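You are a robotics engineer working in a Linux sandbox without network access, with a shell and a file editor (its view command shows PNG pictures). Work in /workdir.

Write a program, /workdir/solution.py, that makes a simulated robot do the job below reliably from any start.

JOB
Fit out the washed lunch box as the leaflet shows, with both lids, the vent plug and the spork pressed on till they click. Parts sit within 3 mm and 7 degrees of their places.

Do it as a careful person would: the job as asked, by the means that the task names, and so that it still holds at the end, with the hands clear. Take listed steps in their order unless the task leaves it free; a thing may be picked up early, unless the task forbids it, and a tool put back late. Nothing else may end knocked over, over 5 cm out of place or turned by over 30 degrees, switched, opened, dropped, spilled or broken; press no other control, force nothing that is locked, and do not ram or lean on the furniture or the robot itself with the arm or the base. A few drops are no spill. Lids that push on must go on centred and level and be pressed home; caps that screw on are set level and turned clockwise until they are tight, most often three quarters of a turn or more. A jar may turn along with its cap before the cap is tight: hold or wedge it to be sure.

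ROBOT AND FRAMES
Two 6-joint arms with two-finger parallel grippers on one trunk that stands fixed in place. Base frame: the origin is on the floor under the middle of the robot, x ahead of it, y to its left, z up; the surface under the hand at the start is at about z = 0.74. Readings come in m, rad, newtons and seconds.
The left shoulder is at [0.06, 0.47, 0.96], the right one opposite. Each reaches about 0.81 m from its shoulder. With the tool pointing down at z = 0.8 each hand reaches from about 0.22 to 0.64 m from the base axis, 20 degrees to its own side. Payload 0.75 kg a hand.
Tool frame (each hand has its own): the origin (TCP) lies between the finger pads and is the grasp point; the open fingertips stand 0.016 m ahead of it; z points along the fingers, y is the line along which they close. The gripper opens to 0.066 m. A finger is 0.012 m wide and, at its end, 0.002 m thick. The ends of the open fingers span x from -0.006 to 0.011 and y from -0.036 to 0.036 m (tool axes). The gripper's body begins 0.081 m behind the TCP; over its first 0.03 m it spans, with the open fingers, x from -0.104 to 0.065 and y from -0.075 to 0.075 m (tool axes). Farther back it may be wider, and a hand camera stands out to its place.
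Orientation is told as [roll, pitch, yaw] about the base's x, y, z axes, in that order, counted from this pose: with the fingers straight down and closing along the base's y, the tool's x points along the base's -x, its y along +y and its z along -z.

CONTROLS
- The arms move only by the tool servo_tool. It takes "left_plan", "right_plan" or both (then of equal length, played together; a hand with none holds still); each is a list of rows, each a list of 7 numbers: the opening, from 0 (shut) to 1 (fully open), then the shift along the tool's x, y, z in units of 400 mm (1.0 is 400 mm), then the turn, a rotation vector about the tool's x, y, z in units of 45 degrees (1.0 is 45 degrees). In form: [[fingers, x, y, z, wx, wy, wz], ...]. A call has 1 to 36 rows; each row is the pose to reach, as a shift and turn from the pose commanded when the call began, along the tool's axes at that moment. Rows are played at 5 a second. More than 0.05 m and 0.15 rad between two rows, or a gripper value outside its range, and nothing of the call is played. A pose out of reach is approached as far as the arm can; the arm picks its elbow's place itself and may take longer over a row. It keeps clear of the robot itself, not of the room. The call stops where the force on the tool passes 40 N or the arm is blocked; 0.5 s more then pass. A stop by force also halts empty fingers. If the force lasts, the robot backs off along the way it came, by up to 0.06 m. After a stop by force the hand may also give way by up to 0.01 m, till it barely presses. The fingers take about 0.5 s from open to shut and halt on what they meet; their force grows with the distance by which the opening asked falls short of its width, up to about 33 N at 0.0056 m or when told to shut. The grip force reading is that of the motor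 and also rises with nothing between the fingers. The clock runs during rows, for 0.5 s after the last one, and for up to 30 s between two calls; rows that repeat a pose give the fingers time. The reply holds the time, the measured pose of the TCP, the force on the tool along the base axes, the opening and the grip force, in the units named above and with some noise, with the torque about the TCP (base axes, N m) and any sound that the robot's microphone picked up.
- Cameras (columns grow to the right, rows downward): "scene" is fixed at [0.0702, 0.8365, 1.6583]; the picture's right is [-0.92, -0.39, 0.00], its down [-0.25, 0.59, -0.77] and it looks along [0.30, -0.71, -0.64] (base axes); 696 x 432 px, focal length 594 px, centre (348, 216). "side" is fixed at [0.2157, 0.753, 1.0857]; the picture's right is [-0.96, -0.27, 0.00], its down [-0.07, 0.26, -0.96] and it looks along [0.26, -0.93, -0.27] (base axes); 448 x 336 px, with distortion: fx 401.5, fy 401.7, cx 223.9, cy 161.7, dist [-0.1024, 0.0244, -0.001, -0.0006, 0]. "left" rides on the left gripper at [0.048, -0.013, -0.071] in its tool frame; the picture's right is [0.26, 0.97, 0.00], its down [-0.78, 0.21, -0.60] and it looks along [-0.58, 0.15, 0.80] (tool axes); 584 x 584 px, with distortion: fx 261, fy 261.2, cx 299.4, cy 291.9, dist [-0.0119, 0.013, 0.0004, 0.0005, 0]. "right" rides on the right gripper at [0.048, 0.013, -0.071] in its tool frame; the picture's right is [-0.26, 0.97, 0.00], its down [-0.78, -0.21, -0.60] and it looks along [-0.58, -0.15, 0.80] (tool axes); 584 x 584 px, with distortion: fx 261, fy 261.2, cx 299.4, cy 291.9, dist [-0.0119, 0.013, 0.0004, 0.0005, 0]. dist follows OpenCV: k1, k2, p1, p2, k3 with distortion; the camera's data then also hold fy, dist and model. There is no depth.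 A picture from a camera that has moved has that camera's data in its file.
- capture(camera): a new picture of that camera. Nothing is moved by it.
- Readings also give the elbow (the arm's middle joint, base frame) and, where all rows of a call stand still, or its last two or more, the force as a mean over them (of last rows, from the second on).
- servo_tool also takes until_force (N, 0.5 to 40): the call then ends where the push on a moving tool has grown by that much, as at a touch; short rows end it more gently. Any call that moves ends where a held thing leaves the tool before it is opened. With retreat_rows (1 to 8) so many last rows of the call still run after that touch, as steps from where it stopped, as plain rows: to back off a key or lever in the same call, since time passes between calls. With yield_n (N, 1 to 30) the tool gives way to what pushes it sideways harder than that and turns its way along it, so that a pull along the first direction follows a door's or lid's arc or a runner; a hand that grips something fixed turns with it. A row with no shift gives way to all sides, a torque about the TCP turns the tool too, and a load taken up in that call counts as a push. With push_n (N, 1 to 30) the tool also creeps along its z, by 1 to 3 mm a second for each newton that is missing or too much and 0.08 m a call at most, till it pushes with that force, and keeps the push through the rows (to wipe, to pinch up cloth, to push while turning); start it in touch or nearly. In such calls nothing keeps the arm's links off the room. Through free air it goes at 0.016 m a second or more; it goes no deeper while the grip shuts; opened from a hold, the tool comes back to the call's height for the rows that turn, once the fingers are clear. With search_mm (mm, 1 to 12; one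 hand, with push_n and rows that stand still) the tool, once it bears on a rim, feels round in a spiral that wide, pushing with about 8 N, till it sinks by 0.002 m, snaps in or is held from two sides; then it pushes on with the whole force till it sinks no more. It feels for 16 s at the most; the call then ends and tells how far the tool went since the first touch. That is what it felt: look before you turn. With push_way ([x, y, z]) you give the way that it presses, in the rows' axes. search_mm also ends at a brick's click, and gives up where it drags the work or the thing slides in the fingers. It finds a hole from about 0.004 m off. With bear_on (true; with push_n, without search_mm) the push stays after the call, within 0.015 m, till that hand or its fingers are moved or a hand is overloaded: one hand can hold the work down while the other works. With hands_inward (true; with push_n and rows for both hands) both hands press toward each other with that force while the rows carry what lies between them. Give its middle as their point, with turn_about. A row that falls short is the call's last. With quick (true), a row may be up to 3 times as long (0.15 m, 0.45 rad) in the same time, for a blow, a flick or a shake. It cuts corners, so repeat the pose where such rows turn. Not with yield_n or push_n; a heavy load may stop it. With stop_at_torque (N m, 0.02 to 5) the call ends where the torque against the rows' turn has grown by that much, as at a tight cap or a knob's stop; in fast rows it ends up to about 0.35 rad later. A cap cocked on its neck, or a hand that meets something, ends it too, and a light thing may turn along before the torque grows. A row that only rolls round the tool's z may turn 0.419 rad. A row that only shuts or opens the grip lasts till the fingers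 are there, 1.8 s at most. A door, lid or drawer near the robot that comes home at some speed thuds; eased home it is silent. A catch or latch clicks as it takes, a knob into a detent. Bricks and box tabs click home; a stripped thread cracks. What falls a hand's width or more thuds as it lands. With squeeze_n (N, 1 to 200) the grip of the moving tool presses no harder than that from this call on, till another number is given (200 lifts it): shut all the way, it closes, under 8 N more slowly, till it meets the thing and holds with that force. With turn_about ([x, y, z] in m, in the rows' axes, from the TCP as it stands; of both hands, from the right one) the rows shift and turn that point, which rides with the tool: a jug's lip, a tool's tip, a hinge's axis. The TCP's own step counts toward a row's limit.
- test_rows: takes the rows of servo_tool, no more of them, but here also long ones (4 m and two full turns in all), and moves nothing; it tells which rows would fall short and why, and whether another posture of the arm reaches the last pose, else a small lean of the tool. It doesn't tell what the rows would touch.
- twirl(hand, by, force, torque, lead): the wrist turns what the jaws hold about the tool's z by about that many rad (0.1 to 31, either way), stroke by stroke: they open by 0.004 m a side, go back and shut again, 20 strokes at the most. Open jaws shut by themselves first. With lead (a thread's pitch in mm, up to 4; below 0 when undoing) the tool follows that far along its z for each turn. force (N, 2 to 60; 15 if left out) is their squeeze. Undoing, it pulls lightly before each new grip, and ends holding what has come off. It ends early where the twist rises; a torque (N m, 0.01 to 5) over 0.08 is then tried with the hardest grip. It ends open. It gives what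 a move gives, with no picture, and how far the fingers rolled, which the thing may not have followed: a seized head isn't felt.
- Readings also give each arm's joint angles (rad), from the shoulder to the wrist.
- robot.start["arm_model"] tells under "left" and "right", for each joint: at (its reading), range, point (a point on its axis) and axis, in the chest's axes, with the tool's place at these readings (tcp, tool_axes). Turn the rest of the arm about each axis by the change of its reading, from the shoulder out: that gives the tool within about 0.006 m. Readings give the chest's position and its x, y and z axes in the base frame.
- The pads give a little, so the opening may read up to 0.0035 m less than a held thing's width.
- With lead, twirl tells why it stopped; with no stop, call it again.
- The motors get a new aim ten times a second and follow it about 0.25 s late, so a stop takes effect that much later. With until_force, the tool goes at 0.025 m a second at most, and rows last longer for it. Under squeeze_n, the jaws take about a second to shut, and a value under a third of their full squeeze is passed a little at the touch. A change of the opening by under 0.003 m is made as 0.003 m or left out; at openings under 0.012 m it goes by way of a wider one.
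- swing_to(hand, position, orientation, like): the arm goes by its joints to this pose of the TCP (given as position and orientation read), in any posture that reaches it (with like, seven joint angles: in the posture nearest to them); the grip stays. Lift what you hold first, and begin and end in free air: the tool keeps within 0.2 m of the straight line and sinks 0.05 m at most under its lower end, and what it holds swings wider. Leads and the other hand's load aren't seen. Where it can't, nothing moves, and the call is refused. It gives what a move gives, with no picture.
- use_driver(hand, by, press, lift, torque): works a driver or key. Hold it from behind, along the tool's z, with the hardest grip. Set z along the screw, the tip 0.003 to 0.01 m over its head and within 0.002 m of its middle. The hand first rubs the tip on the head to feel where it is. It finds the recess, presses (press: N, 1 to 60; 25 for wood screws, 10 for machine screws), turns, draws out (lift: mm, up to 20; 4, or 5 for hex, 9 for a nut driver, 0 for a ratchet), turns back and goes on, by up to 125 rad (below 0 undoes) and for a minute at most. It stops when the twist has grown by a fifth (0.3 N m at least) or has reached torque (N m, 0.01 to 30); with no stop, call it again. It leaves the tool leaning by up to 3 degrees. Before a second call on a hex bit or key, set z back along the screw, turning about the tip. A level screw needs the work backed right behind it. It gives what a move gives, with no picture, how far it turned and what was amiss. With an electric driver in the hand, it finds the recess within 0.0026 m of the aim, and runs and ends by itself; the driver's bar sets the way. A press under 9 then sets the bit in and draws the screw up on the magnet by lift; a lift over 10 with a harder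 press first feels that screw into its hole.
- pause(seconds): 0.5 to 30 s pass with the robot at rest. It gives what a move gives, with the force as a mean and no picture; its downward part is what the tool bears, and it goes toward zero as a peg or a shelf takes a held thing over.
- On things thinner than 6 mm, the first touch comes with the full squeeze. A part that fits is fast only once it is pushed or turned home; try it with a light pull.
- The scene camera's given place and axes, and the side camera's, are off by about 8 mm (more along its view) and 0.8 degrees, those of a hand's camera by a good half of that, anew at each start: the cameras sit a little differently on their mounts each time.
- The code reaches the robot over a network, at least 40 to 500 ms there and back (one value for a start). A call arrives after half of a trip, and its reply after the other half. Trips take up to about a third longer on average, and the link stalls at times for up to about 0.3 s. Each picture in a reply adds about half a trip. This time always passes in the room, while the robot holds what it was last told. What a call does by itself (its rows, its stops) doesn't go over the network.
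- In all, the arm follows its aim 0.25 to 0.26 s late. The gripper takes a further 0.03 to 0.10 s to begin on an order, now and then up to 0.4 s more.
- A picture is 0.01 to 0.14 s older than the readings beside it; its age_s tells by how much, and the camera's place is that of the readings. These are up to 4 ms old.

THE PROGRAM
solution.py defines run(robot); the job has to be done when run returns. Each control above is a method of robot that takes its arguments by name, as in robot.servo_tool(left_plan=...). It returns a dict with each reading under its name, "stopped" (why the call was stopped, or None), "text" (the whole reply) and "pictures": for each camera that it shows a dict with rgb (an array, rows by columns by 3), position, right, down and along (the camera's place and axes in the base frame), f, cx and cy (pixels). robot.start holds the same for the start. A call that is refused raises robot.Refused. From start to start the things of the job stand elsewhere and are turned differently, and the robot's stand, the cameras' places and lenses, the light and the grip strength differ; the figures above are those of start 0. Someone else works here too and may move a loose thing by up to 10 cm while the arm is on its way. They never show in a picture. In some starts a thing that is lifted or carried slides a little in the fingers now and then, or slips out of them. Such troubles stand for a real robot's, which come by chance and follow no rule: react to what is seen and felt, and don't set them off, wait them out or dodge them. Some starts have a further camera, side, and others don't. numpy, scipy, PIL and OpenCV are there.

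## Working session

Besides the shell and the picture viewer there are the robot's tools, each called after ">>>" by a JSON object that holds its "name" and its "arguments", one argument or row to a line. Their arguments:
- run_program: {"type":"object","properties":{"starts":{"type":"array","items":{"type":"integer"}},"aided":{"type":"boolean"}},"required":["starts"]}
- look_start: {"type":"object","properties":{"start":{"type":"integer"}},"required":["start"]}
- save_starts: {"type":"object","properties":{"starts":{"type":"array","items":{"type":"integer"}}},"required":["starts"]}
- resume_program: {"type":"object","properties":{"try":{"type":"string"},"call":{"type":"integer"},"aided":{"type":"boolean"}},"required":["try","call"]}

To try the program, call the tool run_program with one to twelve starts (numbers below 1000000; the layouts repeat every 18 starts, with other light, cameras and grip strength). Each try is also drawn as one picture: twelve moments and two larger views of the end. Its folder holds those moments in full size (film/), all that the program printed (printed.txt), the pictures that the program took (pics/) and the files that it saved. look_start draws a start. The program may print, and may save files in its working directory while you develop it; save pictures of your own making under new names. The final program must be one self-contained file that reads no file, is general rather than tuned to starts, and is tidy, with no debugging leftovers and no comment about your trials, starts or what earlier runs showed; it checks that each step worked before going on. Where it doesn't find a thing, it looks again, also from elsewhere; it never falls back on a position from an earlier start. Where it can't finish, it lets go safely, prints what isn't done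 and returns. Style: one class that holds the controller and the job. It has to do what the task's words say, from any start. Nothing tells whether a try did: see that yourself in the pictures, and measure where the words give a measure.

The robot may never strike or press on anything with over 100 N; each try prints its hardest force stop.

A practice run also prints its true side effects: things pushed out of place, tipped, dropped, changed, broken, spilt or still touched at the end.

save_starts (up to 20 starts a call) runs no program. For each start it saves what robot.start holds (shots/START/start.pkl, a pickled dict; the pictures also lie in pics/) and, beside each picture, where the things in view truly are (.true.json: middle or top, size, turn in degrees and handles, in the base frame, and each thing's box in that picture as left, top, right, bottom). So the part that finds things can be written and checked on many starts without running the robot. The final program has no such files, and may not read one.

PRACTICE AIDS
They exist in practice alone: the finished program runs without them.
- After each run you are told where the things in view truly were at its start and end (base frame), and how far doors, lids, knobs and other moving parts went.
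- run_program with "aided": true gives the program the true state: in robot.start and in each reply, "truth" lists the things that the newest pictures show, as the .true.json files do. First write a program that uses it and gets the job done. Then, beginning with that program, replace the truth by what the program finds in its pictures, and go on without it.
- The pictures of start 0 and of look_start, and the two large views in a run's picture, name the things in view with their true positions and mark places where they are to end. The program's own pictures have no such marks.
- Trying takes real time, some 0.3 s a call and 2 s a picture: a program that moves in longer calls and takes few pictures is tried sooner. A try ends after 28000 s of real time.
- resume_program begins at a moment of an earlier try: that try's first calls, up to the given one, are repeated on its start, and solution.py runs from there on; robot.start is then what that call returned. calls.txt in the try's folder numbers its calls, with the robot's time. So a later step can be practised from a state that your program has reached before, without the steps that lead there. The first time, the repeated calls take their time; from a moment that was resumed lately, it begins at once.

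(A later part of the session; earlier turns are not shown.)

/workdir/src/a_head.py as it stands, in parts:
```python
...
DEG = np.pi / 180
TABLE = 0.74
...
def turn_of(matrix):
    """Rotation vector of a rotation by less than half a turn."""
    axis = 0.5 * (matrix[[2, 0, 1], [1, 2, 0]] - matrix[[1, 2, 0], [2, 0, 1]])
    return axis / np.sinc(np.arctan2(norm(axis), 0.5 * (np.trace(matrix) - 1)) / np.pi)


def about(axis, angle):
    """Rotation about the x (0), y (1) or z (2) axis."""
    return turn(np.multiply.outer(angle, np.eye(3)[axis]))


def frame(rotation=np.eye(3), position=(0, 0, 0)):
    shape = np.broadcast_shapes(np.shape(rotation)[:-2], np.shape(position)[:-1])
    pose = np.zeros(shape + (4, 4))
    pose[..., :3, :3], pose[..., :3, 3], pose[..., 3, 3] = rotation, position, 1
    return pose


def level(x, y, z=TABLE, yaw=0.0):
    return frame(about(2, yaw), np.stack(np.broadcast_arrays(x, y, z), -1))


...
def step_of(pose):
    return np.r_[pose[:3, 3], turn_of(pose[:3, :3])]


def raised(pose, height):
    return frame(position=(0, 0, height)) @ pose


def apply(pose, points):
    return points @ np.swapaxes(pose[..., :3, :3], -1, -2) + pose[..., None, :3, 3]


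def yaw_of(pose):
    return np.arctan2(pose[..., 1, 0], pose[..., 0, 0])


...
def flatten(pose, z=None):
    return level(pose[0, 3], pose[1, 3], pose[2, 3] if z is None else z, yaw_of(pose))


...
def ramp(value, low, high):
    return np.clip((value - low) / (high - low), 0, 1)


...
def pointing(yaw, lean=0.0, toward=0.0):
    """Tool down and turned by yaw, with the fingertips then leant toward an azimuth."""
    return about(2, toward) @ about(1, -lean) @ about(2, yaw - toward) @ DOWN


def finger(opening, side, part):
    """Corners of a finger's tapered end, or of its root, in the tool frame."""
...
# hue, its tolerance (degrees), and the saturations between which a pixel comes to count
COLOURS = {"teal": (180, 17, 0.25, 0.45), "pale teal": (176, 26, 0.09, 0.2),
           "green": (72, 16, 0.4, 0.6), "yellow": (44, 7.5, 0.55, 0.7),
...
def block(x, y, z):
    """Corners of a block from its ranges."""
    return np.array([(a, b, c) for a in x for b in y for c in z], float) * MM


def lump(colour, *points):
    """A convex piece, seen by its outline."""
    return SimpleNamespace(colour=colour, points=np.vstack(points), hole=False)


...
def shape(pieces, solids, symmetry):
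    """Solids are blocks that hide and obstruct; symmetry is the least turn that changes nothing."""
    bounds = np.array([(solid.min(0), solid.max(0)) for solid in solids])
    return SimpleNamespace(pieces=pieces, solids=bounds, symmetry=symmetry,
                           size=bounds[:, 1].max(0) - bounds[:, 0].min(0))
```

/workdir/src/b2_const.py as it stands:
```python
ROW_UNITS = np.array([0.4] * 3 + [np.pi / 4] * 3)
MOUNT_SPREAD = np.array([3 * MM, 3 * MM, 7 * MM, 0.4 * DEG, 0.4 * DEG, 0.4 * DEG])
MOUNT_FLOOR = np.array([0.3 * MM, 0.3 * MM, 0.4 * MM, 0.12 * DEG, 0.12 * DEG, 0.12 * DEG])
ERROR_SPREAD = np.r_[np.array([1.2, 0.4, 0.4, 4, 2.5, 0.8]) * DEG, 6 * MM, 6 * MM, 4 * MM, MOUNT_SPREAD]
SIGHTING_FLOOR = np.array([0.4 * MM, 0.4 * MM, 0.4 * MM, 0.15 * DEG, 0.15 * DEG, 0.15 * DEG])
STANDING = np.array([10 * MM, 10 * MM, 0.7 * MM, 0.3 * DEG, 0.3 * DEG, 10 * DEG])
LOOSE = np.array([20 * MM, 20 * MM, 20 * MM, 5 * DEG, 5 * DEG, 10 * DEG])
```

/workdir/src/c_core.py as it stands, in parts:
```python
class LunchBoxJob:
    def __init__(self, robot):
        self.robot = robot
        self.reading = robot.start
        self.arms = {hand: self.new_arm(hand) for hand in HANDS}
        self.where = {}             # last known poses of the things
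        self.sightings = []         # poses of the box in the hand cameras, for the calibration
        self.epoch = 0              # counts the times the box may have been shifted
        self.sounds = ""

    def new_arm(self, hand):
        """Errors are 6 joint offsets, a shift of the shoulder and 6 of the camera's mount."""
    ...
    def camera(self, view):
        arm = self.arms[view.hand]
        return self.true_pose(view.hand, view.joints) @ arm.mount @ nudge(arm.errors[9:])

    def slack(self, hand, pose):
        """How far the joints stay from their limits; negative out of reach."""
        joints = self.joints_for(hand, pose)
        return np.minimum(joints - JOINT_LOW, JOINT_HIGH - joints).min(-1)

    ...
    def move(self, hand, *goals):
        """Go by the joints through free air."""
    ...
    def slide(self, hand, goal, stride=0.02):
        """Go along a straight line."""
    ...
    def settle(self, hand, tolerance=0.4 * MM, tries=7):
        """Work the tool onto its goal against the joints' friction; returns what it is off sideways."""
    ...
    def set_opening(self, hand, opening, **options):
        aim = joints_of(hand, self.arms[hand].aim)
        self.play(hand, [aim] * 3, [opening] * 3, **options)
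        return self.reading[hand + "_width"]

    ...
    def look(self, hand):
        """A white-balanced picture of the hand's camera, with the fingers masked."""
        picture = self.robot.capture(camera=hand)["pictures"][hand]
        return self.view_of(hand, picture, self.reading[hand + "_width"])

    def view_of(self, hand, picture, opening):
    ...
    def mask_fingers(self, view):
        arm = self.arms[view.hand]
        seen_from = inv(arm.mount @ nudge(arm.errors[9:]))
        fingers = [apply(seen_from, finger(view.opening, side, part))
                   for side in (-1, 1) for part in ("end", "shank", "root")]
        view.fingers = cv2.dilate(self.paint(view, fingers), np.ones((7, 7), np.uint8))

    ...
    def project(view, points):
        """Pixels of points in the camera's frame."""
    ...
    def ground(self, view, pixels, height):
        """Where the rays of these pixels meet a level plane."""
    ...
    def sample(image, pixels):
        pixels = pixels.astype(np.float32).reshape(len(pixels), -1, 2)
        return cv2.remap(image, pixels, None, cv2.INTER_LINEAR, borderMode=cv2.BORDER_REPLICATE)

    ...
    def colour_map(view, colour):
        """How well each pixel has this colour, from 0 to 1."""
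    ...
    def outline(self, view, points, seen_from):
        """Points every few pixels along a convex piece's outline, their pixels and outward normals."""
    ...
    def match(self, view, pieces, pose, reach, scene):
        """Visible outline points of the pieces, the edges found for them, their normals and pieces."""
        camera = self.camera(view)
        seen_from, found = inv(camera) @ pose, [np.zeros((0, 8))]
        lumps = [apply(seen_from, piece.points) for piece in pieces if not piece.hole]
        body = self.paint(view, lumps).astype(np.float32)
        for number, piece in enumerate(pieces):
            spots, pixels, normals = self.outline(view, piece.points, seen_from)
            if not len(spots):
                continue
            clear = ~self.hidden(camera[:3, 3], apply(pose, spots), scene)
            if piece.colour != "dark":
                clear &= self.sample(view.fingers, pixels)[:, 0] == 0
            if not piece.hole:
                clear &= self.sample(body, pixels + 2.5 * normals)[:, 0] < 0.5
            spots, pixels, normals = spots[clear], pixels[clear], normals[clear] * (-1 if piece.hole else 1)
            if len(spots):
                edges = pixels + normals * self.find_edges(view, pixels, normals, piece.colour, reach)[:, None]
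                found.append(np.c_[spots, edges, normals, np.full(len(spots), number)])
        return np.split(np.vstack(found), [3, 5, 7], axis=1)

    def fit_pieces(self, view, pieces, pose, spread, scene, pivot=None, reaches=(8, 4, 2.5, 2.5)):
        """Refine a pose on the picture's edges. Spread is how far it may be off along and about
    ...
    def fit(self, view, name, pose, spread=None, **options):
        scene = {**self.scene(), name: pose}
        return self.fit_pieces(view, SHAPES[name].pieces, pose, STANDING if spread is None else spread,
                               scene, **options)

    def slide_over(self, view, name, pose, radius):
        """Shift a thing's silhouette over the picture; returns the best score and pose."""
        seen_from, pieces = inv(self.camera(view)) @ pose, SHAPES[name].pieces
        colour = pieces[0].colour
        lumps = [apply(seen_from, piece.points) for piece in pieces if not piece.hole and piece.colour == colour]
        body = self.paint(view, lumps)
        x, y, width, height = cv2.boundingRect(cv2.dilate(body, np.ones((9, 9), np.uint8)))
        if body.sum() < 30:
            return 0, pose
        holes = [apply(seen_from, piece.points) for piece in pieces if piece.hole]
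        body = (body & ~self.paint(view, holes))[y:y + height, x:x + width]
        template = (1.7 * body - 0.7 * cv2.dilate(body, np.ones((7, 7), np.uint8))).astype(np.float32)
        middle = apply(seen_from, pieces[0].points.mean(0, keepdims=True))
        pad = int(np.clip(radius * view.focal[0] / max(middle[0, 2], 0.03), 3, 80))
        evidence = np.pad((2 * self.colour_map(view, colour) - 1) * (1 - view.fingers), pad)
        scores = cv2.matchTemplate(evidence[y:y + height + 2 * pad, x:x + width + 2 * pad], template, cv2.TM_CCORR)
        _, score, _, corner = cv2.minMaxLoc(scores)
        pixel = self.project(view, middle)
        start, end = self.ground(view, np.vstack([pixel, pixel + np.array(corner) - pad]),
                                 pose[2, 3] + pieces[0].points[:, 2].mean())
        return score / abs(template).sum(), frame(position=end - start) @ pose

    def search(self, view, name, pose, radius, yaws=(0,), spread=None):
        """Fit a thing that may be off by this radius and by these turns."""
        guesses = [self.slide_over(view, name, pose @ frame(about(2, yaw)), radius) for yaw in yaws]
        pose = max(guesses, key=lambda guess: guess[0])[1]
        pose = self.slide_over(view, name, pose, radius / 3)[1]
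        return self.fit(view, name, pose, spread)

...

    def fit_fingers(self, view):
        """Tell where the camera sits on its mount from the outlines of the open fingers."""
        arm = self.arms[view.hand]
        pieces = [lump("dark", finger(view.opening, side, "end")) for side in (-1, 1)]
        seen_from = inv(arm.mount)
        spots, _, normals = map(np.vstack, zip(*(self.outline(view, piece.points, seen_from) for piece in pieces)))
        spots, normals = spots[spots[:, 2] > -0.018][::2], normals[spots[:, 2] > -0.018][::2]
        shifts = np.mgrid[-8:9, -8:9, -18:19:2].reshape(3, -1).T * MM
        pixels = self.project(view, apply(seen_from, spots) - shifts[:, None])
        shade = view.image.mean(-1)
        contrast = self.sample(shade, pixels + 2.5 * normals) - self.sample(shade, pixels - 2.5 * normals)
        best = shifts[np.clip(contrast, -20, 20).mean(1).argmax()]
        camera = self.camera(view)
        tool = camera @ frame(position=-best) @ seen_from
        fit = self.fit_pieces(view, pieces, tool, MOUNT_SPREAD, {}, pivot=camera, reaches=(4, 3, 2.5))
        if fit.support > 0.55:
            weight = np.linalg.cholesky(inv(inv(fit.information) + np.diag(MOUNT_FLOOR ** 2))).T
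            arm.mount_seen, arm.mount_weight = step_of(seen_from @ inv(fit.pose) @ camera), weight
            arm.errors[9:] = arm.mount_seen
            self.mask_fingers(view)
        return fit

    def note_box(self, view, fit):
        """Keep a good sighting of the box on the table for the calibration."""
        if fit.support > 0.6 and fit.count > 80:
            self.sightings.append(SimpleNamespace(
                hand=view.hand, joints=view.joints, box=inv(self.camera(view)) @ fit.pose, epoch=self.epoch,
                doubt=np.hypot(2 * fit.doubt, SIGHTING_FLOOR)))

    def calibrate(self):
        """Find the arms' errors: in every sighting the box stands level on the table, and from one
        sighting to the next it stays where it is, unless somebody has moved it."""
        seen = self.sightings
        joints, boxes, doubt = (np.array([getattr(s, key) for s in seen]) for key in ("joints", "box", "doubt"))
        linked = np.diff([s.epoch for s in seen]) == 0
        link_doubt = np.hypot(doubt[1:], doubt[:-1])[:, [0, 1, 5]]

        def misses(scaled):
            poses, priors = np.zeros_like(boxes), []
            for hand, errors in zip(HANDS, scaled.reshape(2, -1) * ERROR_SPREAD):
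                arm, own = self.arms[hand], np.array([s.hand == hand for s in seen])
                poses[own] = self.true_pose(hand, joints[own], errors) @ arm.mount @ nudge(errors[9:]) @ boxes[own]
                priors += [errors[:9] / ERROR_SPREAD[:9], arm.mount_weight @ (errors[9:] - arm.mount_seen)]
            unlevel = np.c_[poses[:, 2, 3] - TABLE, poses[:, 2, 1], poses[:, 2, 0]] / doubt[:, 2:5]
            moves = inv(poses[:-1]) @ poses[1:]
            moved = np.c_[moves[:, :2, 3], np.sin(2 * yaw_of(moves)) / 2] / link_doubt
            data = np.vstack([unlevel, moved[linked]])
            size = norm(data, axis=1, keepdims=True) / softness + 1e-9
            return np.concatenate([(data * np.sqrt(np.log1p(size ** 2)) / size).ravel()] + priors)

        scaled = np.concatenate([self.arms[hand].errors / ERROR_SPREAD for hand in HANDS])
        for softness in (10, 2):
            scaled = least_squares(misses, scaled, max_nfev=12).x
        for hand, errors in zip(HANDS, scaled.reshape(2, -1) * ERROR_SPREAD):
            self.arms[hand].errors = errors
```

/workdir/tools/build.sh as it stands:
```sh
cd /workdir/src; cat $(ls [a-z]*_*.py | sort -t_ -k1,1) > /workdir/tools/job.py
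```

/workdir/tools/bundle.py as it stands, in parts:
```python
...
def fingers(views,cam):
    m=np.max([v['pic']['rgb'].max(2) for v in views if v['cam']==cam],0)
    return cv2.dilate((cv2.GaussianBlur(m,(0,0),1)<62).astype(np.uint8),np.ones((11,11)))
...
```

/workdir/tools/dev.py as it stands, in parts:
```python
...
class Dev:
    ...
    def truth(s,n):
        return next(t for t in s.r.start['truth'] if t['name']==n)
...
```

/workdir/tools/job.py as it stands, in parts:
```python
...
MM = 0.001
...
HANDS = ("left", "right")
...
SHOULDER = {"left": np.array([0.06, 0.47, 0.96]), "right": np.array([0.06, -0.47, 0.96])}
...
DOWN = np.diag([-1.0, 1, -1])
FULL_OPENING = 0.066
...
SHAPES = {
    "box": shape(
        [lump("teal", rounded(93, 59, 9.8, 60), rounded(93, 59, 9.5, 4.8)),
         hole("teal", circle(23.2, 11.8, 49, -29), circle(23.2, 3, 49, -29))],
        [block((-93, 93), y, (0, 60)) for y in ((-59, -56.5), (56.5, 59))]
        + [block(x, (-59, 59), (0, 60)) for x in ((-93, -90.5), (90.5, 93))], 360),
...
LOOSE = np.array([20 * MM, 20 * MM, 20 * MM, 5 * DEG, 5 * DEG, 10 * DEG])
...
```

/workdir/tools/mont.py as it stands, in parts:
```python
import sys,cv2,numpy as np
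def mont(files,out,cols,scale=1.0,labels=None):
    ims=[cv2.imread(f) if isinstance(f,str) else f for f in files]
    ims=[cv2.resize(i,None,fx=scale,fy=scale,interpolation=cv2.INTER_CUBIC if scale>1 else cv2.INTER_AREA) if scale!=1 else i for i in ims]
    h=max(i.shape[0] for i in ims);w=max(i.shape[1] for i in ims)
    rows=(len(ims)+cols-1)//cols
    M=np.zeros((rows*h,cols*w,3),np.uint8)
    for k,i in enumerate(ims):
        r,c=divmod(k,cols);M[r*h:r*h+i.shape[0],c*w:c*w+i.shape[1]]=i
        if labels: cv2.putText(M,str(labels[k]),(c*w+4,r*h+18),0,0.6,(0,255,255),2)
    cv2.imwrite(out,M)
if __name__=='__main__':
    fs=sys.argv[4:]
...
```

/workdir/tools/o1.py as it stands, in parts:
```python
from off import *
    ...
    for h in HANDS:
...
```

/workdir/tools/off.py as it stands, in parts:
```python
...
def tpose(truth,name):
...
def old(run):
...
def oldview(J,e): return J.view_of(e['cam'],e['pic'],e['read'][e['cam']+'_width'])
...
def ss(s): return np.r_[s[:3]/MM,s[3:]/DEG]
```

View /workdir/view/a.png

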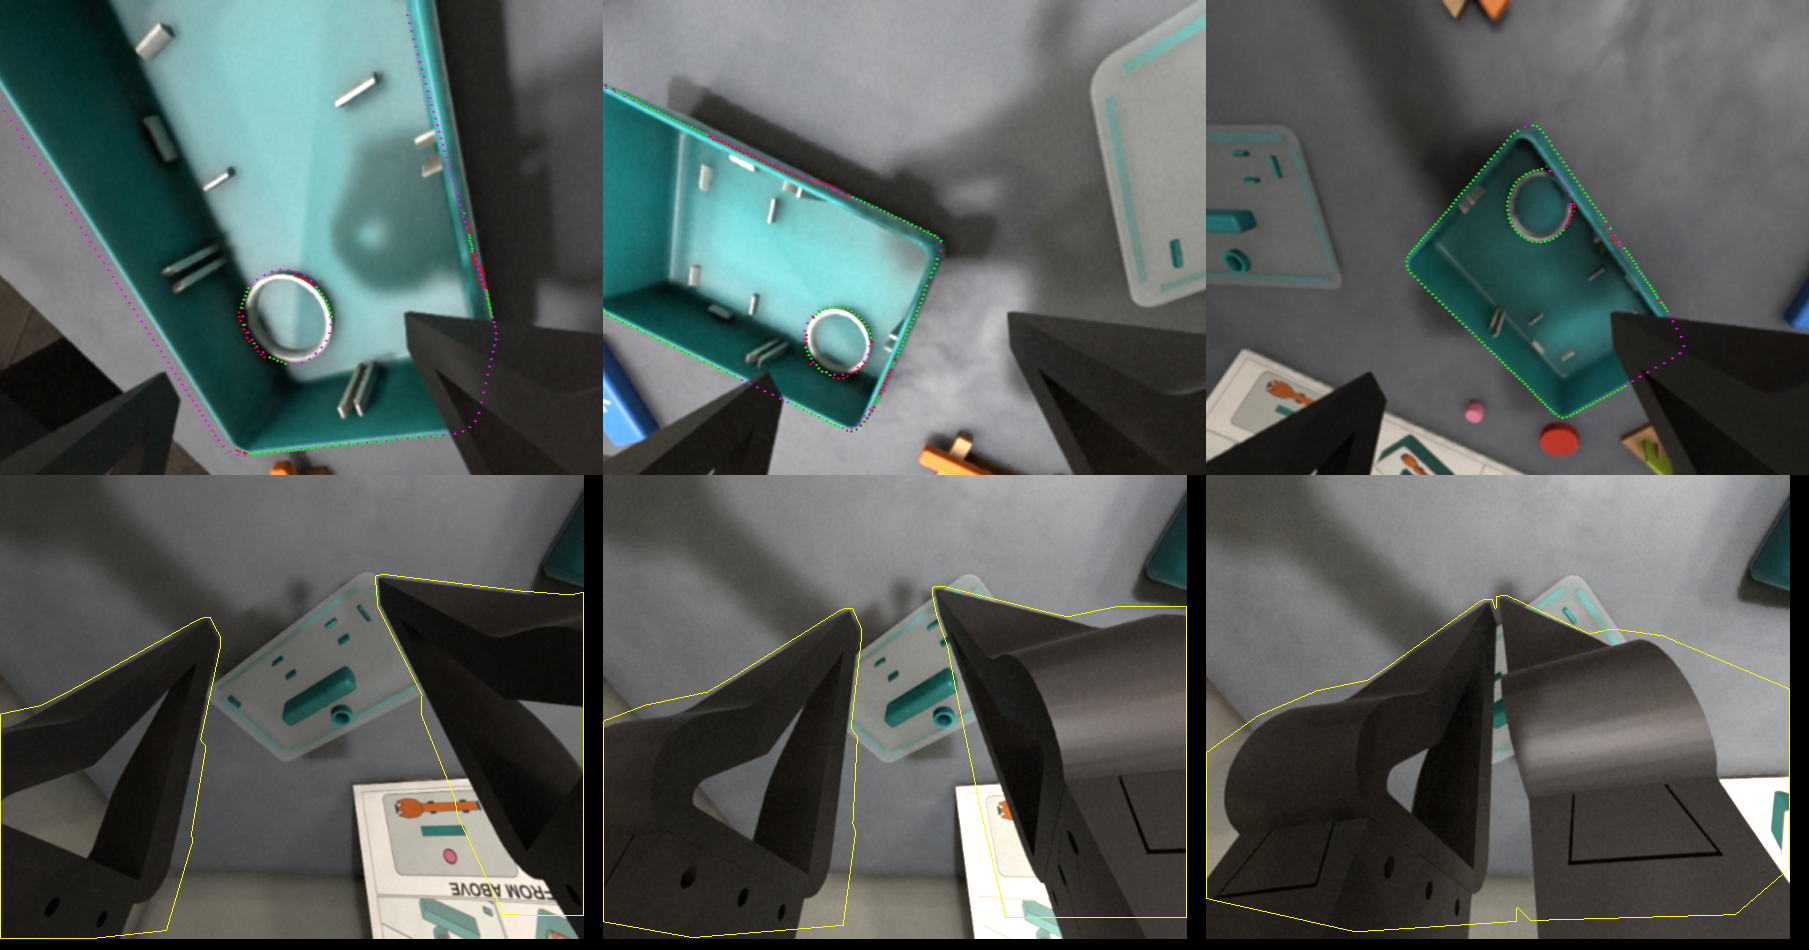

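```bash
cd /workdir/src; python - <<'E'
import re
s=open('a_head.py').read()
s=s.replace('"teal": (180, 17, 0.25, 0.45)','"teal": (180, 18, 0.1, 0.5)')
open('a_head.py','w').write(s)
s=open('c_core.py').read()
s=s.replace('''            spots, pixels, normals = self.outline(view, piece.points, seen_from)
            if not len(spots):''','''            spots, pixels, normals = self.outline(view, piece.points, seen_from)
            if not piece.colour or not len(spots):''')
s=s.replace('''        best = shifts[np.clip''','''        pieces += [lump(None, finger(view.opening, side, "shank")) for side in (-1, 1)]
        best = shifts[np.clip''')
s=s.replace('''        pose = max(guesses, key=lambda guess: guess[0])[1]
        pose = self.slide_over(view, name, pose, radius / 3)[1]
        return self.fit(view, name, pose, spread)''','''        best = self.slide_over(view, name, max(guesses, key=lambda guess: guess[0])[1], radius / 3)[1]
        return max((self.fit(view, name, guess, spread) for guess in (pose, best)), key=lambda fit: fit.count)''')
s=s.replace("evidence = np.pad((2 * self.colour_map(view, colour) - 1) * (1 - view.fingers), pad)","evidence = np.pad((2 * ramp(self.colour_map(view, colour), 0.1, 0.6) - 1) * (1 - view.fingers), pad)")
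open('c_core.py','w').write(s)
E
cd ../tools; sh build.sh; cat >> off.py <<'E'
def calib_old(run,h,idx,truthcal=True):
    J,L=old(run);J.fit_fingers(oldview(J,L[idx[0]]))
    for rep in range(2):
        J.sightings=[]
        for i in idx:
            v=oldview(J,L[i]);f=J.search(v,'box',tpose(L[i]['truth'],'box'),.04,spread=LOOSE);J.note_box(v,f);J.calibrate()
    return J,L
def ortho(J,views,poses,o,u,w,ur,wr,res=6,gain=1.5,grid=10):
    a=np.arange(ur[0],ur[1],1/res)+.5/res;b=np.arange(wr[1],wr[0],-1/res)-.5/res
    X=(np.array(o,float)+a[None,:,None]*np.array(u,float)+b[:,None,None]*np.array(w,float))/1000;st=[]
    for v,P in zip(views,poses):
        uv=J.project(v,apply(inv(J.camera(v))@P,X));im=J.sample(v.image,uv)[...,::-1].copy()
        im[~((uv>0).all(-1)&(uv<583).all(-1)&(J.sample(v.fingers,uv)==0))]=np.nan;st.append(im)
    import warnings;warnings.simplefilter('ignore')
    im=np.clip(np.nan_to_num(np.nanmedian(st,0))*gain,0,255).astype(np.uint8);ov=im.copy()
    for x in range(int(np.ceil(ur[0]/grid))*grid,int(ur[1])+1,grid):
        c=int((x-ur[0])*res);cv2.line(ov,(c,0),(c,im.shape[0]),(0,255,255),1)
        for m in (im,ov):cv2.putText(m,str(x),(c+2,12),0,.42,(255,255,255),1)
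    for y in range(int(np.ceil(wr[0]/grid))*grid,int(wr[1])+1,grid):
        c=int((wr[1]-y)*res);cv2.line(ov,(0,c),(im.shape[1],c),(0,255,255),1)
        for m in (im,ov):cv2.putText(m,str(y),(2,c-2),0,.42,(255,255,255),1)
    return cv2.addWeighted(im,.72,ov,.28,0)
E
python o1.py | grep -E "med|^left|^right"; cat > o3.py <<'E'
from off import *
J,L=calib_old('004','right',range(1,8));print(len(J.sightings),J.arms['right'].errors[:6]/DEG)
v=oldview(J,L[7]);B=tpose(L[7]['truth'],'box');f=J.search(v,'box',B,.02);G=flatten(f.pose,TABLE)@inv(B)
V=[oldview(J,e) for e in L[15:22]];P=[G@tpose(L[15]['truth'],'lid')]*7
print(P[0])
W=[oldview(J,e) for e in L[8:15]];Q=[G@tpose(L[8]['truth'],'spork')]*7
pickle.dump((J.arms,G),open('../view/cal4.pkl','wb'))
a=ortho(J,V,P,(0,0,8),(1,0,0),(0,1,0),(-102,102),(-66,66),4.5)
b=ortho(J,V,P,(0,0,18),(1,0,0),(0,1,0),(-102,102),(-66,66),4.5)
c=ortho(J,W,Q,(0,0,8),(1,0,0),(0,1,0),(-76,76),(-30,30),6)
d=ortho(J,W,Q,(0,0,0),(1,0,0),(0,1,0),(-76,76),(-30,30),6)
mont([a,b,c,d],'../view/a.png',2)
E
python o3.py
```

```text
left 0.79 [-0.    0.9   3.28  0.1   0.13 -0.31] [0.33 0.15 0.12 0.11 0.19 0.05]
right 0.96 [ 3.17 -0.38 -1.39  0.48 -0.25 -0.01] [0.37 0.17 0.15 0.12 0.21 0.05]
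left med [  1.64   4.63   0.41  -0.02   0.09   0.12   0.87 237.  ] sd [ 0.76  0.61  0.51  0.54  0.35  0.14  0.08 30.06] minsup 0.71
right med [  1.92   4.3   -0.35  -0.32   0.19   0.15   0.91 250.  ] sd [ 0.73  0.86  0.8   1.33  1.18  0.96  0.07 52.25] minsup 0.68
left 0.76 [ 0.3   3.42 13.07 -0.42 -0.5   0.02] [0.25 0.12 0.09 0.09 0.16 0.04]
right 0.86 [ 0.8   0.98  8.98 -0.18 -0.4  -0.43] [0.29 0.13 0.11 0.1  0.18 0.04]
left med [ -3.9   -4.62  -0.04  -0.49   0.02   0.59   0.93 225.  ] sd [ 0.92  0.62  1.11  0.58  0.59  0.32  0.04 34.16] minsup 0.85
right med [ -4.11  -4.05  -0.41   0.06   0.17   0.84   0.94 267.  ] sd [ 0.41  0.43  0.44  0.26  0.31  0.14  0.06 47.94] minsup 0.73
left 0.97 [ 0.7   1.64 -2.93  0.37  0.24 -0.08] [0.37 0.18 0.14 0.12 0.2  0.05]
right 0.82 [-1.73 -0.94 -8.62  0.17  0.2  -0.03] [0.44 0.19 0.16 0.13 0.23 0.05]
left med [  6.07   2.92   0.11  -0.16  -0.29  -1.13   0.9  220.5 ] sd [ 0.79  1.17  0.72  0.45  0.32  0.14  0.06 36.49] minsup 0.76
right med [  5.99   2.65   0.26   0.03   0.26  -1.02   0.89 242.  ] sd [ 0.73  0.45  0.61  0.46  0.31  0.11  0.09 43.35] minsup 0.6Traceback (most recent call last):
  File "/workdir/tools/o3.py", line 2, in <module>
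    J,L=calib_old('004','right',range(1,8));print(len(J.sightings),J.arms['right'].errors[:6]/DEG)
        ~~~~~~~~~^^^^^^^^^^^^^^^^^^^^^^^^^^
  File "/workdir/tools/off.py", line 33, in calib_old
    v=oldview(J,L[i]);f=J.search(v,'box',tpose(L[i]['truth'],'box'),.04,spread=LOOSE);J.note_box(v,f);J.calibrate()
                                                                                                      ~~~~~~~~~~~^^
  File "/workdir/tools/job.py", line 610, in calibrate
    link_doubt = np.hypot(doubt[1:], doubt[:-1])[:, [0, 1, 5]]
                 ~~~~~~~~~~~~~~~~~~~~~~~~~~~~~~~^^^^^^^^^^^^^^
IndexError: too many indices for array: array is 1-dimensional, but 2 were indexed
```

View /workdir/view/a.png

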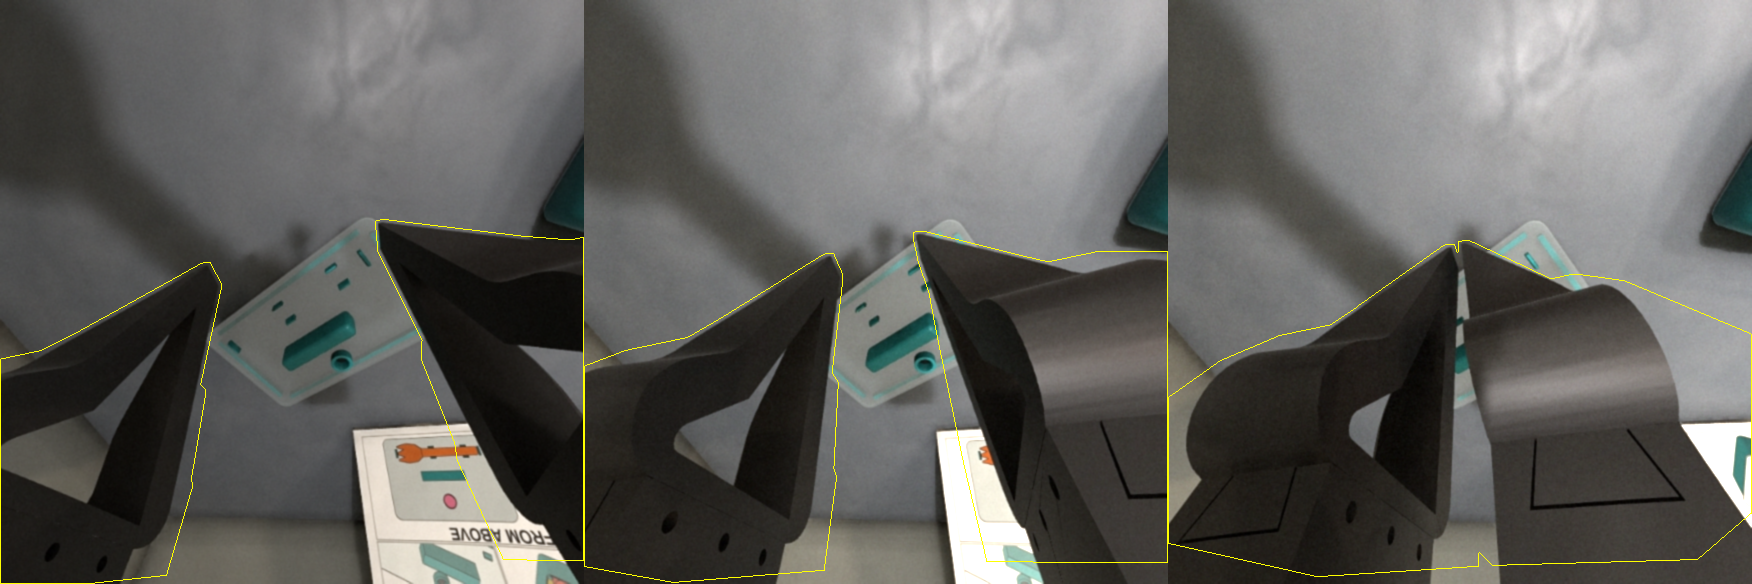

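```bash
cd /workdir/src; python - <<'E'
s=open('c_core.py').read()
s=s.replace('''        seen = self.sightings
        joints,''','''        seen = self.sightings
        if not seen:
            return
        joints,''')
open('c_core.py','w').write(s)
E
cat > d_survey.py <<'E'

    # ------------------------------------------------------------ finding things

    def discover(self, view, name, spread=None):
        """The best fit of a thing anywhere in the picture, or None."""
        model, found = SHAPES[name], []
        mask = np.uint8(self.colour_map(view, model.pieces[0].colour) > 0.5) & (1 - view.fingers)
        _, _, stats, middles = cv2.connectedComponentsWithStats(
            cv2.morphologyEx(mask, cv2.MORPH_CLOSE, np.ones((3, 3), np.uint8)))
        points = model.pieces[0].points
        for foot in FEET.get(name, (0,)):
            spots = self.ground(view, middles, TABLE + foot + points[:, 2].mean())
            scale = view.focal[0] / norm(spots - self.camera(view)[:3, 3], axis=1)
            extent = stats[:, 2:4].max(1) / scale / norm(np.ptp(points, axis=0))
            likely = ((extent > 0.3) & (extent < 1.7) & (stats[:, 4] > 25)
                      & (spots[:, :2] > WORKSPACE[0]).all(1) & (spots[:, :2] < WORKSPACE[1]).all(1))
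            for index in sorted(np.flatnonzero(likely[1:]) + 1, key=lambda k: -stats[k, 4])[:6]:
                for flip in (0, np.pi) if model.symmetry == 360 else (0,):
                    pose = level(*spots[index, :2], TABLE + foot, flip)
                    pose = pose @ frame(position=-points.mean(0) * (1, 1, 0))
                    yaws = np.arange(-90, 90, 10) * DEG if model.symmetry else (0,)
                    fit = self.search(view, name, pose, 0.01 + 0.25 * model.size.max(), yaws, spread)
                    if self.credible(name, fit) and self.stands_free(name, fit.pose):
                        found.append(fit)
        return max(found, key=lambda fit: fit.count * fit.support, default=None)

    @staticmethod
    def credible(name, fit):
        return fit.support > 0.55 and fit.count >= (40 if SHAPES[name].size.max() > 0.1 else 12)

    def stands_free(self, name, pose):
        """Rules out the leaflet's pictures, and the box's ring in place of the pot."""
        if self.leaflet is not None and apply(inv(self.leaflet), pose[None, :3, 3])[0, 0] > 0:
            return False
        return name != "pot" or "box" not in self.where or (
            abs(apply(inv(self.where["box"]), pose[None, :3, 3])[0, :2]) > (0.095, 0.06)).any()

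    def find_step(self, views, near, far):
        """The straight line across the table, between near and far, behind which it gets brighter."""
        x, y = np.arange(near, far, 0.002), np.arange(-0.4, 0.35, 0.01)
        points = np.stack(np.broadcast_arrays(x[:, None], y, TABLE), -1)
        shades = []
        for view in views:
            pixels = self.project(view, apply(inv(self.camera(view)), points))
            shade = np.log(self.sample(view.hsv[..., 2].copy(), pixels) + 5)
            unseen = ((pixels < 0) | (pixels > view.image.shape[1::-1])).any(-1) | (self.sample(view.fingers, pixels) > 0)
            shade[unseen] = np.nan
            shades.append(np.clip(shade[4:] - shade[:-4], -0.6, 0.6))
        rise = np.float32(np.nansum(shades, 0) / np.maximum(np.isfinite(shades).sum(0), 1))
        yaws = np.arange(-20, 20.1, 0.5) * DEG
        rows = np.arange(len(rise))[:, None, None] - np.tan(yaws)[:, None] * y / 0.002
        lines = self.sample(rise, np.stack(np.broadcast_arrays(np.arange(len(y)), rows), -1)).reshape(rows.shape)
        row, turned = np.unravel_index(np.maximum(lines - 0.15, 0).sum(-1).argmax(), rows.shape[:2])
        return level(x[row + 2], 0, TABLE, yaws[turned])

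    def viewpoint(self, hand, target, distance, roll=0.0, lean=0.0):
        """A pose from which the camera has the target above the fingers in its picture."""
        toward = np.arctan2(*(target - SHOULDER[hand])[1::-1])
        rolls, leans = np.mgrid[-150:151:15, -10:61:5].reshape(2, -1) * DEG
        poses = (frame(pointing(toward + rolls, leans, toward), target)
                 @ frame(position=(0.14 * distance - 0.048, 0, 0.071 - distance)))
        cost = abs(leans - lean) + 0.4 * abs(rolls - roll) + 30 * np.maximum(0, SAFE_HEIGHT - poses[:, 2, 3])
        cost += 10 * (self.slack(hand, poses) < 0.02) + 10 * (self.gap_to_leaflet(poses) < 0.02)
        return poses[cost.argmin()]

    def gap_to_leaflet(self, poses):
        if self.leaflet is None:
            return np.ones(poses.shape[:-2])
        points = apply(inv(self.leaflet) @ poses, GRIPPER_BODY)
        return (LEAFLET_SLOPE * points[..., 2] - points[..., 0]).min(-1)

    def look_at(self, hand, target, distance, **options):
        self.travel(hand, self.viewpoint(hand, np.asarray(target), distance, **options))
        return self.look(hand)

    def travel(self, hand, goal):
        """Go to a pose over the top of everything, with the other hand out of the way."""
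        other = HANDS[hand == "left"]
        if norm(self.arms[other].goal[:3, 3] - PARKED[other][:3, 3]) > 0.02:
            self.transfer(other, PARKED[other])
        self.transfer(hand, goal)

    def transfer(self, hand, goal):
        start = self.arms[hand].goal
        self.move(hand, *[self.overhead(hand, pose) for pose in (start, goal) if pose[2, 3] < SAFE_HEIGHT - 0.005], goal)

    def overhead(self, hand, pose):
        """The pose at a safe height, drawn toward the shoulder as far as the reach demands."""
        inward = (SHOULDER[hand] - pose[:3, 3]) * (1, 1, 0)
        poses = frame(position=np.outer(np.linspace(0, 0.2, 21), inward)) @ raised(pose, SAFE_HEIGHT - pose[2, 3])
        return poses[np.argmax(self.slack(hand, poses) > 0)]

    def park(self, hand):
        """Go to the side, where an absolute move makes sure of the commanded pose."""
        self.transfer(hand, PARKED[hand])
        arm = self.arms[hand]
        tilt = arm.aim[:3, :3] @ DOWN
        orientation = [np.arctan2(tilt[2, 1], tilt[2, 2]), -np.arcsin(tilt[2, 0]), yaw_of(tilt)]
        self.reading = self.robot.swing_to(hand=hand, position=arm.aim[:3, 3].tolist(),
                                           orientation=[float(angle) for angle in orientation])

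    def overview(self, hand):
        side = np.sign(SHOULDER[hand][1])
        return [self.look_at(hand, (x, side * y, TABLE), 0.36, roll=side * roll * DEG, lean=15 * DEG)
                for x, y, roll in ((0.44, 0.3, 0), (0.36, 0.06, 30), (0.54, 0.08, 30))]

    def survey(self):
        """Calibrate both arms on the box, and find everything on the table."""
        for hand in HANDS:
            self.park(hand)
            self.set_opening(hand, FULL_OPENING)
        views = []
        for hand in HANDS[::-1]:
            own = self.overview(hand)
            self.calibrate_camera(own)
            for view in own:
                self.sight_box(view)
            for roll, lean, distance in ((0, 10, 0.2), (-80, 20, 0.2), (-140, 10, 0.24), (140, 25, 0.24), (70, 10, 0.2), (0, 35, 0.22)):
                if "box" in self.where:
                    own.append(self.look_at(hand, self.where["box"][:3, 3] + (0, 0, 0.03), distance,
                                            roll=roll * DEG, lean=lean * DEG))
                    self.sight_box(own[-1])
            views += own
        self.table_edge = self.find_step(views, 0.1, 0.34)
        self.leaflet = self.find_step(views, 0.56, 0.82)
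        for name in SHAPES:
            if name != "box":
                fits = [fit for fit in (self.discover(view, name) for view in views[:3] + views[9:12]) if fit]
                if fits:
                    self.where[name] = flatten(max(fits, key=lambda fit: fit.count * fit.support).pose)
        return views

    def sight_box(self, view):
        fit = self.search(view, "box", self.where["box"], 0.04, spread=LOOSE) if "box" in self.where else None
        if fit:
            flipped = self.fit(view, "box", fit.pose @ frame(about(2, np.pi)), LOOSE, reaches=(3, 2.5))
            fit = flipped if flipped.count > fit.count + 8 else fit
        if not fit or not self.credible("box", fit):
            fit = self.discover(view, "box", LOOSE)
        if fit:
            seen = inv(self.camera(view)) @ fit.pose
            self.note_box(view, fit)
            self.calibrate()
            self.where["box"] = flatten(self.camera(view) @ seen, TABLE)
E
python - <<'E'
s=open('c_core.py').read()
a=s.index('    def fit_fingers');b=s.index('    def note_box')
s=s[:a]+'''    def calibrate_camera(self, views):
        """Tell where the camera sits on its mount from the outlines of the open fingers."""
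        arm, opening = self.arms[views[0].hand], views[0].opening
        view = SimpleNamespace(**{**vars(views[0]), "image": np.mean([view.image for view in views], 0)})
        ends = [lump("dark", finger(opening, side, "end")) for side in (-1, 1)]
        shanks = [lump(None, finger(opening, side, "shank")) for side in (-1, 1)]
        seen_from, camera = inv(arm.mount), self.camera(view)
        spots, _, normals = map(np.vstack, zip(*(self.outline(view, end.points, seen_from) for end in ends)))
        spots, normals = spots[spots[:, 2] > -0.018][::2], normals[spots[:, 2] > -0.018][::2]
        shifts = np.mgrid[-8:9, -8:9, -18:19:2].reshape(3, -1).T * MM
        pixels, shade = self.project(view, apply(seen_from, spots) - shifts[:, None]), view.image.mean(-1)
        contrast = self.sample(shade, pixels + 2.5 * normals) - self.sample(shade, pixels - 2.5 * normals)
        tool = camera @ frame(position=-shifts[np.clip(contrast, -20, 20).mean(1).argmax()]) @ seen_from
        fit = self.fit_pieces(view, ends + shanks, tool, MOUNT_SPREAD, {}, pivot=camera, reaches=(4, 3, 2.5))
        if fit.support > 0.55:
            arm.mount_weight = np.linalg.cholesky(inv(inv(fit.information) + np.diag(MOUNT_FLOOR ** 2))).T
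            arm.mount_seen = arm.errors[9:] = step_of(seen_from @ inv(fit.pose) @ camera)
        for view in views:
            self.mask_fingers(view)

'''+s[b:]
s=s.replace('''        self.sounds = ""
''','''        self.sounds = ""
        self.leaflet = self.table_edge = None
''')
open('c_core.py','w').write(s)
E
cat >> b2_const.py <<'E'
FEET = {"long divider": (0.01,), "short divider": (0.01,), "spork": (0.012, 0)}
WORKSPACE = np.array([(0.2, -0.62), (0.74, 0.48)])
SAFE_HEIGHT = 0.9
LEAFLET_SLOPE = 0.4
PARKED = {hand: frame(pointing(0), (0.36, SHOULDER[hand][1], 1.02)) for hand in HANDS}
GRIPPER_BODY = np.vstack([block((-104, 0), (-25, 25), (-135, -81)), block((-25, 25), (-75, 75), (-111, -70)),
                          block((0, 68), (-28, 28), (-100, -58)), block((-2, 9), (-35, 35), (16,))])

E
cd ../tools; sed -i 's/J.fit_fingers(oldview(J,L\[idx\[0\]\]))/J.calibrate_camera([oldview(J,L[i]) for i in idx][:3])/' off.py; sh build.sh
cat > devjob.py <<'E'
"""logging wrapper used while developing"""
import sys,pickle,traceback,time
sys.path.insert(0,'/workdir/tools')
from off import *
class Tap:
    def __init__(s,robot): s.r=robot;s.start=robot.start;s.Refused=robot.Refused;s.calls=[];s.truth={t['name']:t for t in robot.start.get('truth',[])};s.job=None
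    def __getattr__(s,n):
        def f(**kw):
            r=getattr(s.r,n)(**kw);rec=dict(r);J=s.job
            for t in r.get('truth') or []: s.truth[t['name']]=t
            if rec.get('pictures'):
                rec['pictures']={k:{**p,'rgb':cv2.imencode('.png',p['rgb'])[1]} for k,p in rec['pictures'].items()}
            st=pickle.dumps((J.arms,J.where,J.reading if J.reading is not s.start else None)) if J is not None and n=='capture' else None
            s.calls.append((n,kw,rec,st));return r
        return f
    def true(s,name): return tpose(list(s.truth.values()),name)
def devrun(robot,body,cls=None):
    T=Tap(robot);J=(cls or LunchBoxJob)(T);T.job=J
    try: body(J,T)
    except BaseException: traceback.print_exc(file=sys.stdout)
    finally: pickle.dump(dict(start=robot.start,calls=T.calls,arms=J.arms,where=J.where),open('log.pkl','wb'))
def compare(J,T):
    G=J.where['box']@inv(T.true('box'))
    for n in SHAPES:
        t=T.true(n)
        if t is None: continue
        if n not in J.where: print('  MISSING',n);continue
        d=inv(G@t)@J.where[n];s=SHAPES[n].symmetry
        print('  %s %s yaw %.1f'%(n,(d[:3,3]/MM).round(1),((yaw_of(d)/DEG+s/2)%s-s/2) if s else 0),end=';')
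    print()
def load(run):
    D=pickle.load(open(glob.glob(f'/workdir/runs/{run}*')[0]+'/log.pkl','rb'));return D
def shots(D): return [i for i,c in enumerate(D['calls']) if c[0]=='capture']
def viewat(D,i,final=False):
    """job state and view at call i"""
    J=LunchBoxJob(SimpleNamespace(start=D['start']));n,kw,rec,st=D['calls'][i];J.arms,J.where,rd=pickle.loads(st);J.reading=rd or J.reading
    if final:
        for h in HANDS: J.arms[h].errors=D['arms'][h].errors
    h=kw['camera'];p=dict(rec['pictures'][h]);p['rgb']=cv2.imdecode(p['rgb'],1)
    return J,J.view_of(h,p,J.reading[h+'_width']),rec.get('truth')
E
cat > ../solution.py <<'E'
import sys; sys.path.insert(0,'/workdir/tools')
from devjob import *
def body(J,T):
    t0=time.process_time();J.survey();print('cpu',time.process_time()-t0,'sightings',len(J.sightings),'edge',J.table_edge[0,3],yaw_of(J.table_edge)/DEG,'leaflet',J.leaflet[0,3],yaw_of(J.leaflet)/DEG);compare(J,T)
    for h in HANDS: print(J.arms[h].errors[:6]/DEG,J.arms[h].errors[6:9]/MM,ss(J.arms[h].errors[9:]))
    G=J.where['box']@inv(T.true('box'));rng=np.random.default_rng(0)
    for name,D,rolls in (('lid',.17,range(-150,151,50)),('spork',.14,range(-150,151,75)),('plug',.13,(0,120)),('pot',.14,(-100,0,100)),('pot lid',.13,(0,120)),('ice pack',.15,(-100,0,100)),('rack',.16,(-120,0,120))):
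        p=(G@T.true(name))[:3,3]+(0,0,.012);h=min(HANDS,key=lambda h:norm(p-SHOULDER[h]));i0=len(T.calls)
        for k,roll in enumerate(rolls):
            J.look_at(h,p,D,roll=roll*DEG,lean=(0,35,-10)[k%3]*DEG)
        print(name,h,[i for i in range(i0,len(T.calls)) if T.calls[i][0]=='capture'])
    for k in range(5):
        h=HANDS[k%2];g=frame(pointing(rng.uniform(-1,1)),(rng.uniform(.33,.42),(0,.05)[k%2],.88));J.travel(h,g)
        for step in ((0,0,-.02),(.002,-.001,-.003),(0,0,.04)):
            J.slide(h,frame(position=step)@J.arms[h].goal);o=[]
            for i in range(6):
                d=J.tool(h)[:3,3]-J.arms[h].goal[:3,3];o.append('%.1f/%.1f/%.1f'%(norm(d[:2])/MM,d[2]/MM,norm(turn_of(J.tool(h)[:3,:3].T@g[:3,:3]))/DEG));n=len(T.calls);J.settle(h,tries=1)
                if len(T.calls)==n:break
            print(h,step,' '.join(o))
def run(robot): devrun(robot,body)
E
```

```text
(no output)
```

>>> {"name": "run_program", "arguments": {
  "starts": [4],
  "aided": true
}}

```text
start 4: the program ran to its end; ended at 393 s after 199 calls; force stops 0; side effects: none; picture: runs/010_start4/film.png
truly, at the start (base frame, m): lunch box middle [0.463, -0.058, 0.77], turned -36.0 degrees; dressing pot middle [0.452, 0.288, 0.76], turned -3.0 degrees; long divider middle [0.556, 0.185, 0.774], turned -83.0 degrees; short divider middle [0.516, 0.18, 0.774], turned -83.0 degrees; ice pack middle [0.316, 0.262, 0.751], turned 156.0 degrees; dressing pot lid middle [0.359, 0.153, 0.746], turned 75.0 degrees; lunch box lid middle [0.644, -0.345, 0.757], turned 79.0 degrees; vent plug middle [0.293, -0.068, 0.75], turned -57.0 degrees; spork middle [0.43, -0.305, 0.757], turned -65.0 degrees; spork rest middle [0.428, -0.3, 0.746],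 turned -65.0 degrees; peg rack middle [0.537, 0.183, 0.755], turned -83.0 degrees
truly, at the end (base frame, m): lunch box middle [0.463, -0.058, 0.77], turned -36.0 degrees; dressing pot middle [0.452, 0.288, 0.76], turned -3.0 degrees; long divider middle [0.556, 0.185, 0.774], turned -83.0 degrees; short divider middle [0.516, 0.18, 0.774], turned -83.0 degrees; ice pack middle [0.316, 0.262, 0.751], turned 156.0 degrees; dressing pot lid middle [0.359, 0.153, 0.746], turned 75.0 degrees; lunch box lid middle [0.644, -0.345, 0.757], turned 79.0 degrees; vent plug middle [0.293, -0.068, 0.75], turned -57.0 degrees; spork middle [0.43, -0.305, 0.757], turned -65.0 degrees; peg rack middle [0.537, 0.183, 0.755], turned -83.0 degrees; spork rest middle [0.428, -0.3, 0.746], turned -65.0 degrees; leaflet middle [0.781, 0.025, 0.873], turned -97.0 degrees
cpu 18.366246414 sightings 16 edge 0.24000000000000013 0.0 leaflet 0.6820000000000002 -7.0
  box [0. 0. 0.] yaw 0.0;  pot [0.6 2.7 0.9] yaw 0.0;  pot lid [ 2.5 -1.1 -0.2] yaw 0.0;  long divider [-2.3  4.6  0.3] yaw 0.1;  short divider [-2.4  0.9 -0.1] yaw 0.3;  ice pack [ 2.2 -1.8 -0. ] yaw -0.5;  MISSING lid
  plug [-2.9  0.3 -0. ] yaw 0.0;  MISSING spork
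  rack [-2.3  1.9 -0.6] yaw 0.2;
[ 0.98  0.16  0.22 -2.04  2.46  0.58] [ 1.91 -1.42  3.47] [-0.07  3.06 13.05 -0.37 -0.08  0.07]
[ 0.27 -0.05  0.23 -1.81  1.43 -0.52] [-1.91  1.42  0.65] [ 0.36  1.17  8.91 -0.12 -0.35 -0.5 ]
lid right [45, 47, 49, 51, 53, 55, 57]
spork right [60, 62, 64, 66, 68]
plug right [70, 72]
pot left [75, 77, 79]
pot lid left [81, 83]
ice pack left [85, 87, 89]
rack left [91, 93, 95]
left (0, 0, -0.02) 1.7/0.4/0.3 1.4/-4.7/0.2 2.2/-5.0/0.5 0.3/1.9/0.3 1.3/-3.3/0.3 1.7/-3.2/0.5
left (0.002, -0.001, -0.003) 2.3/-1.3/0.6 0.8/-0.5/0.3 0.3/-0.6/0.3
left (0, 0, 0.04) 0.3/-1.6/0.2 0.1/0.1/0.2
right (0, 0, -0.02) 4.6/-16.7/1.6 1.8/-7.9/1.1 1.2/3.2/0.7 0.5/2.1/0.4 1.0/8.3/0.7 2.0/8.1/0.8
right (0.002, -0.001, -0.003) 0.5/-0.7/0.3 1.0/-3.6/0.3 0.3/-1.4/0.4 0.9/-2.7/0.6 1.8/-9.3/0.8 0.6/0.7/0.4
right (0, 0, 0.04) 0.6/-1.8/0.3 1.1/0.2/0.2 1.8/-15.9/1.6 0.1/1.0/0.2
left (0, 0, -0.02) 3.5/-3.3/0.2 0.7/8.9/0.6 1.6/6.6/0.4 1.7/-1.7/0.3 0.9/-1.6/0.3 2.0/0.6/0.5
left (0.002, -0.001, -0.003) 0.1/-1.5/0.1 0.1/-1.5/0.2 0.3/-1.3/0.2 1.3/-5.8/0.6 0.6/2.8/0.1 1.8/-6.3/0.5
left (0, 0, 0.04) 0.2/2.5/0.2 0.7/1.3/0.2 1.0/-12.2/1.2 0.5/-2.4/0.3 0.6/-3.7/0.3 0.2/0.3/0.2
right (0, 0, -0.02) 19.2/-4.5/0.6 22.4/-6.7/0.7 21.6/-2.4/0.2 25.4/-15.6/0.8 37.4/-6.8/0.4 85.7/-13.8/0.8
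right (0.002, -0.001, -0.003) 179.4/-17.2/26.1 367.7/-57.3/7.3 368.9/-57.2/7.4 679.4/4.8/6.5 0.0/0.0/13.4
right (0, 0, 0.04) 6.3/4.7/13.9 6.5/4.5/14.0 2.8/2.6/13.9 0.8/0.9/13.1 0.9/0.7/13.1 2.1/-1.3/13.2
left (0, 0, -0.02) 1.2/-1.1/0.1 1.1/4.9/0.5 1.8/7.6/0.7 0.9/4.0/0.2 1.5/-7.1/0.6 0.4/1.8/0.3
left (0.002, -0.001, -0.003) 0.6/-0.3/0.2 0.7/-0.3/0.2 2.0/-11.9/0.8 1.6/-5.4/0.5 1.8/0.7/0.2 0.8/1.1/0.3
left (0, 0, 0.04) 1.1/-1.6/0.4 0.8/-6.8/0.7 0.6/0.1/0.3 0.5/-6.4/0.3 1.3/13.8/1.0 1.7/-14.8/1.2
```

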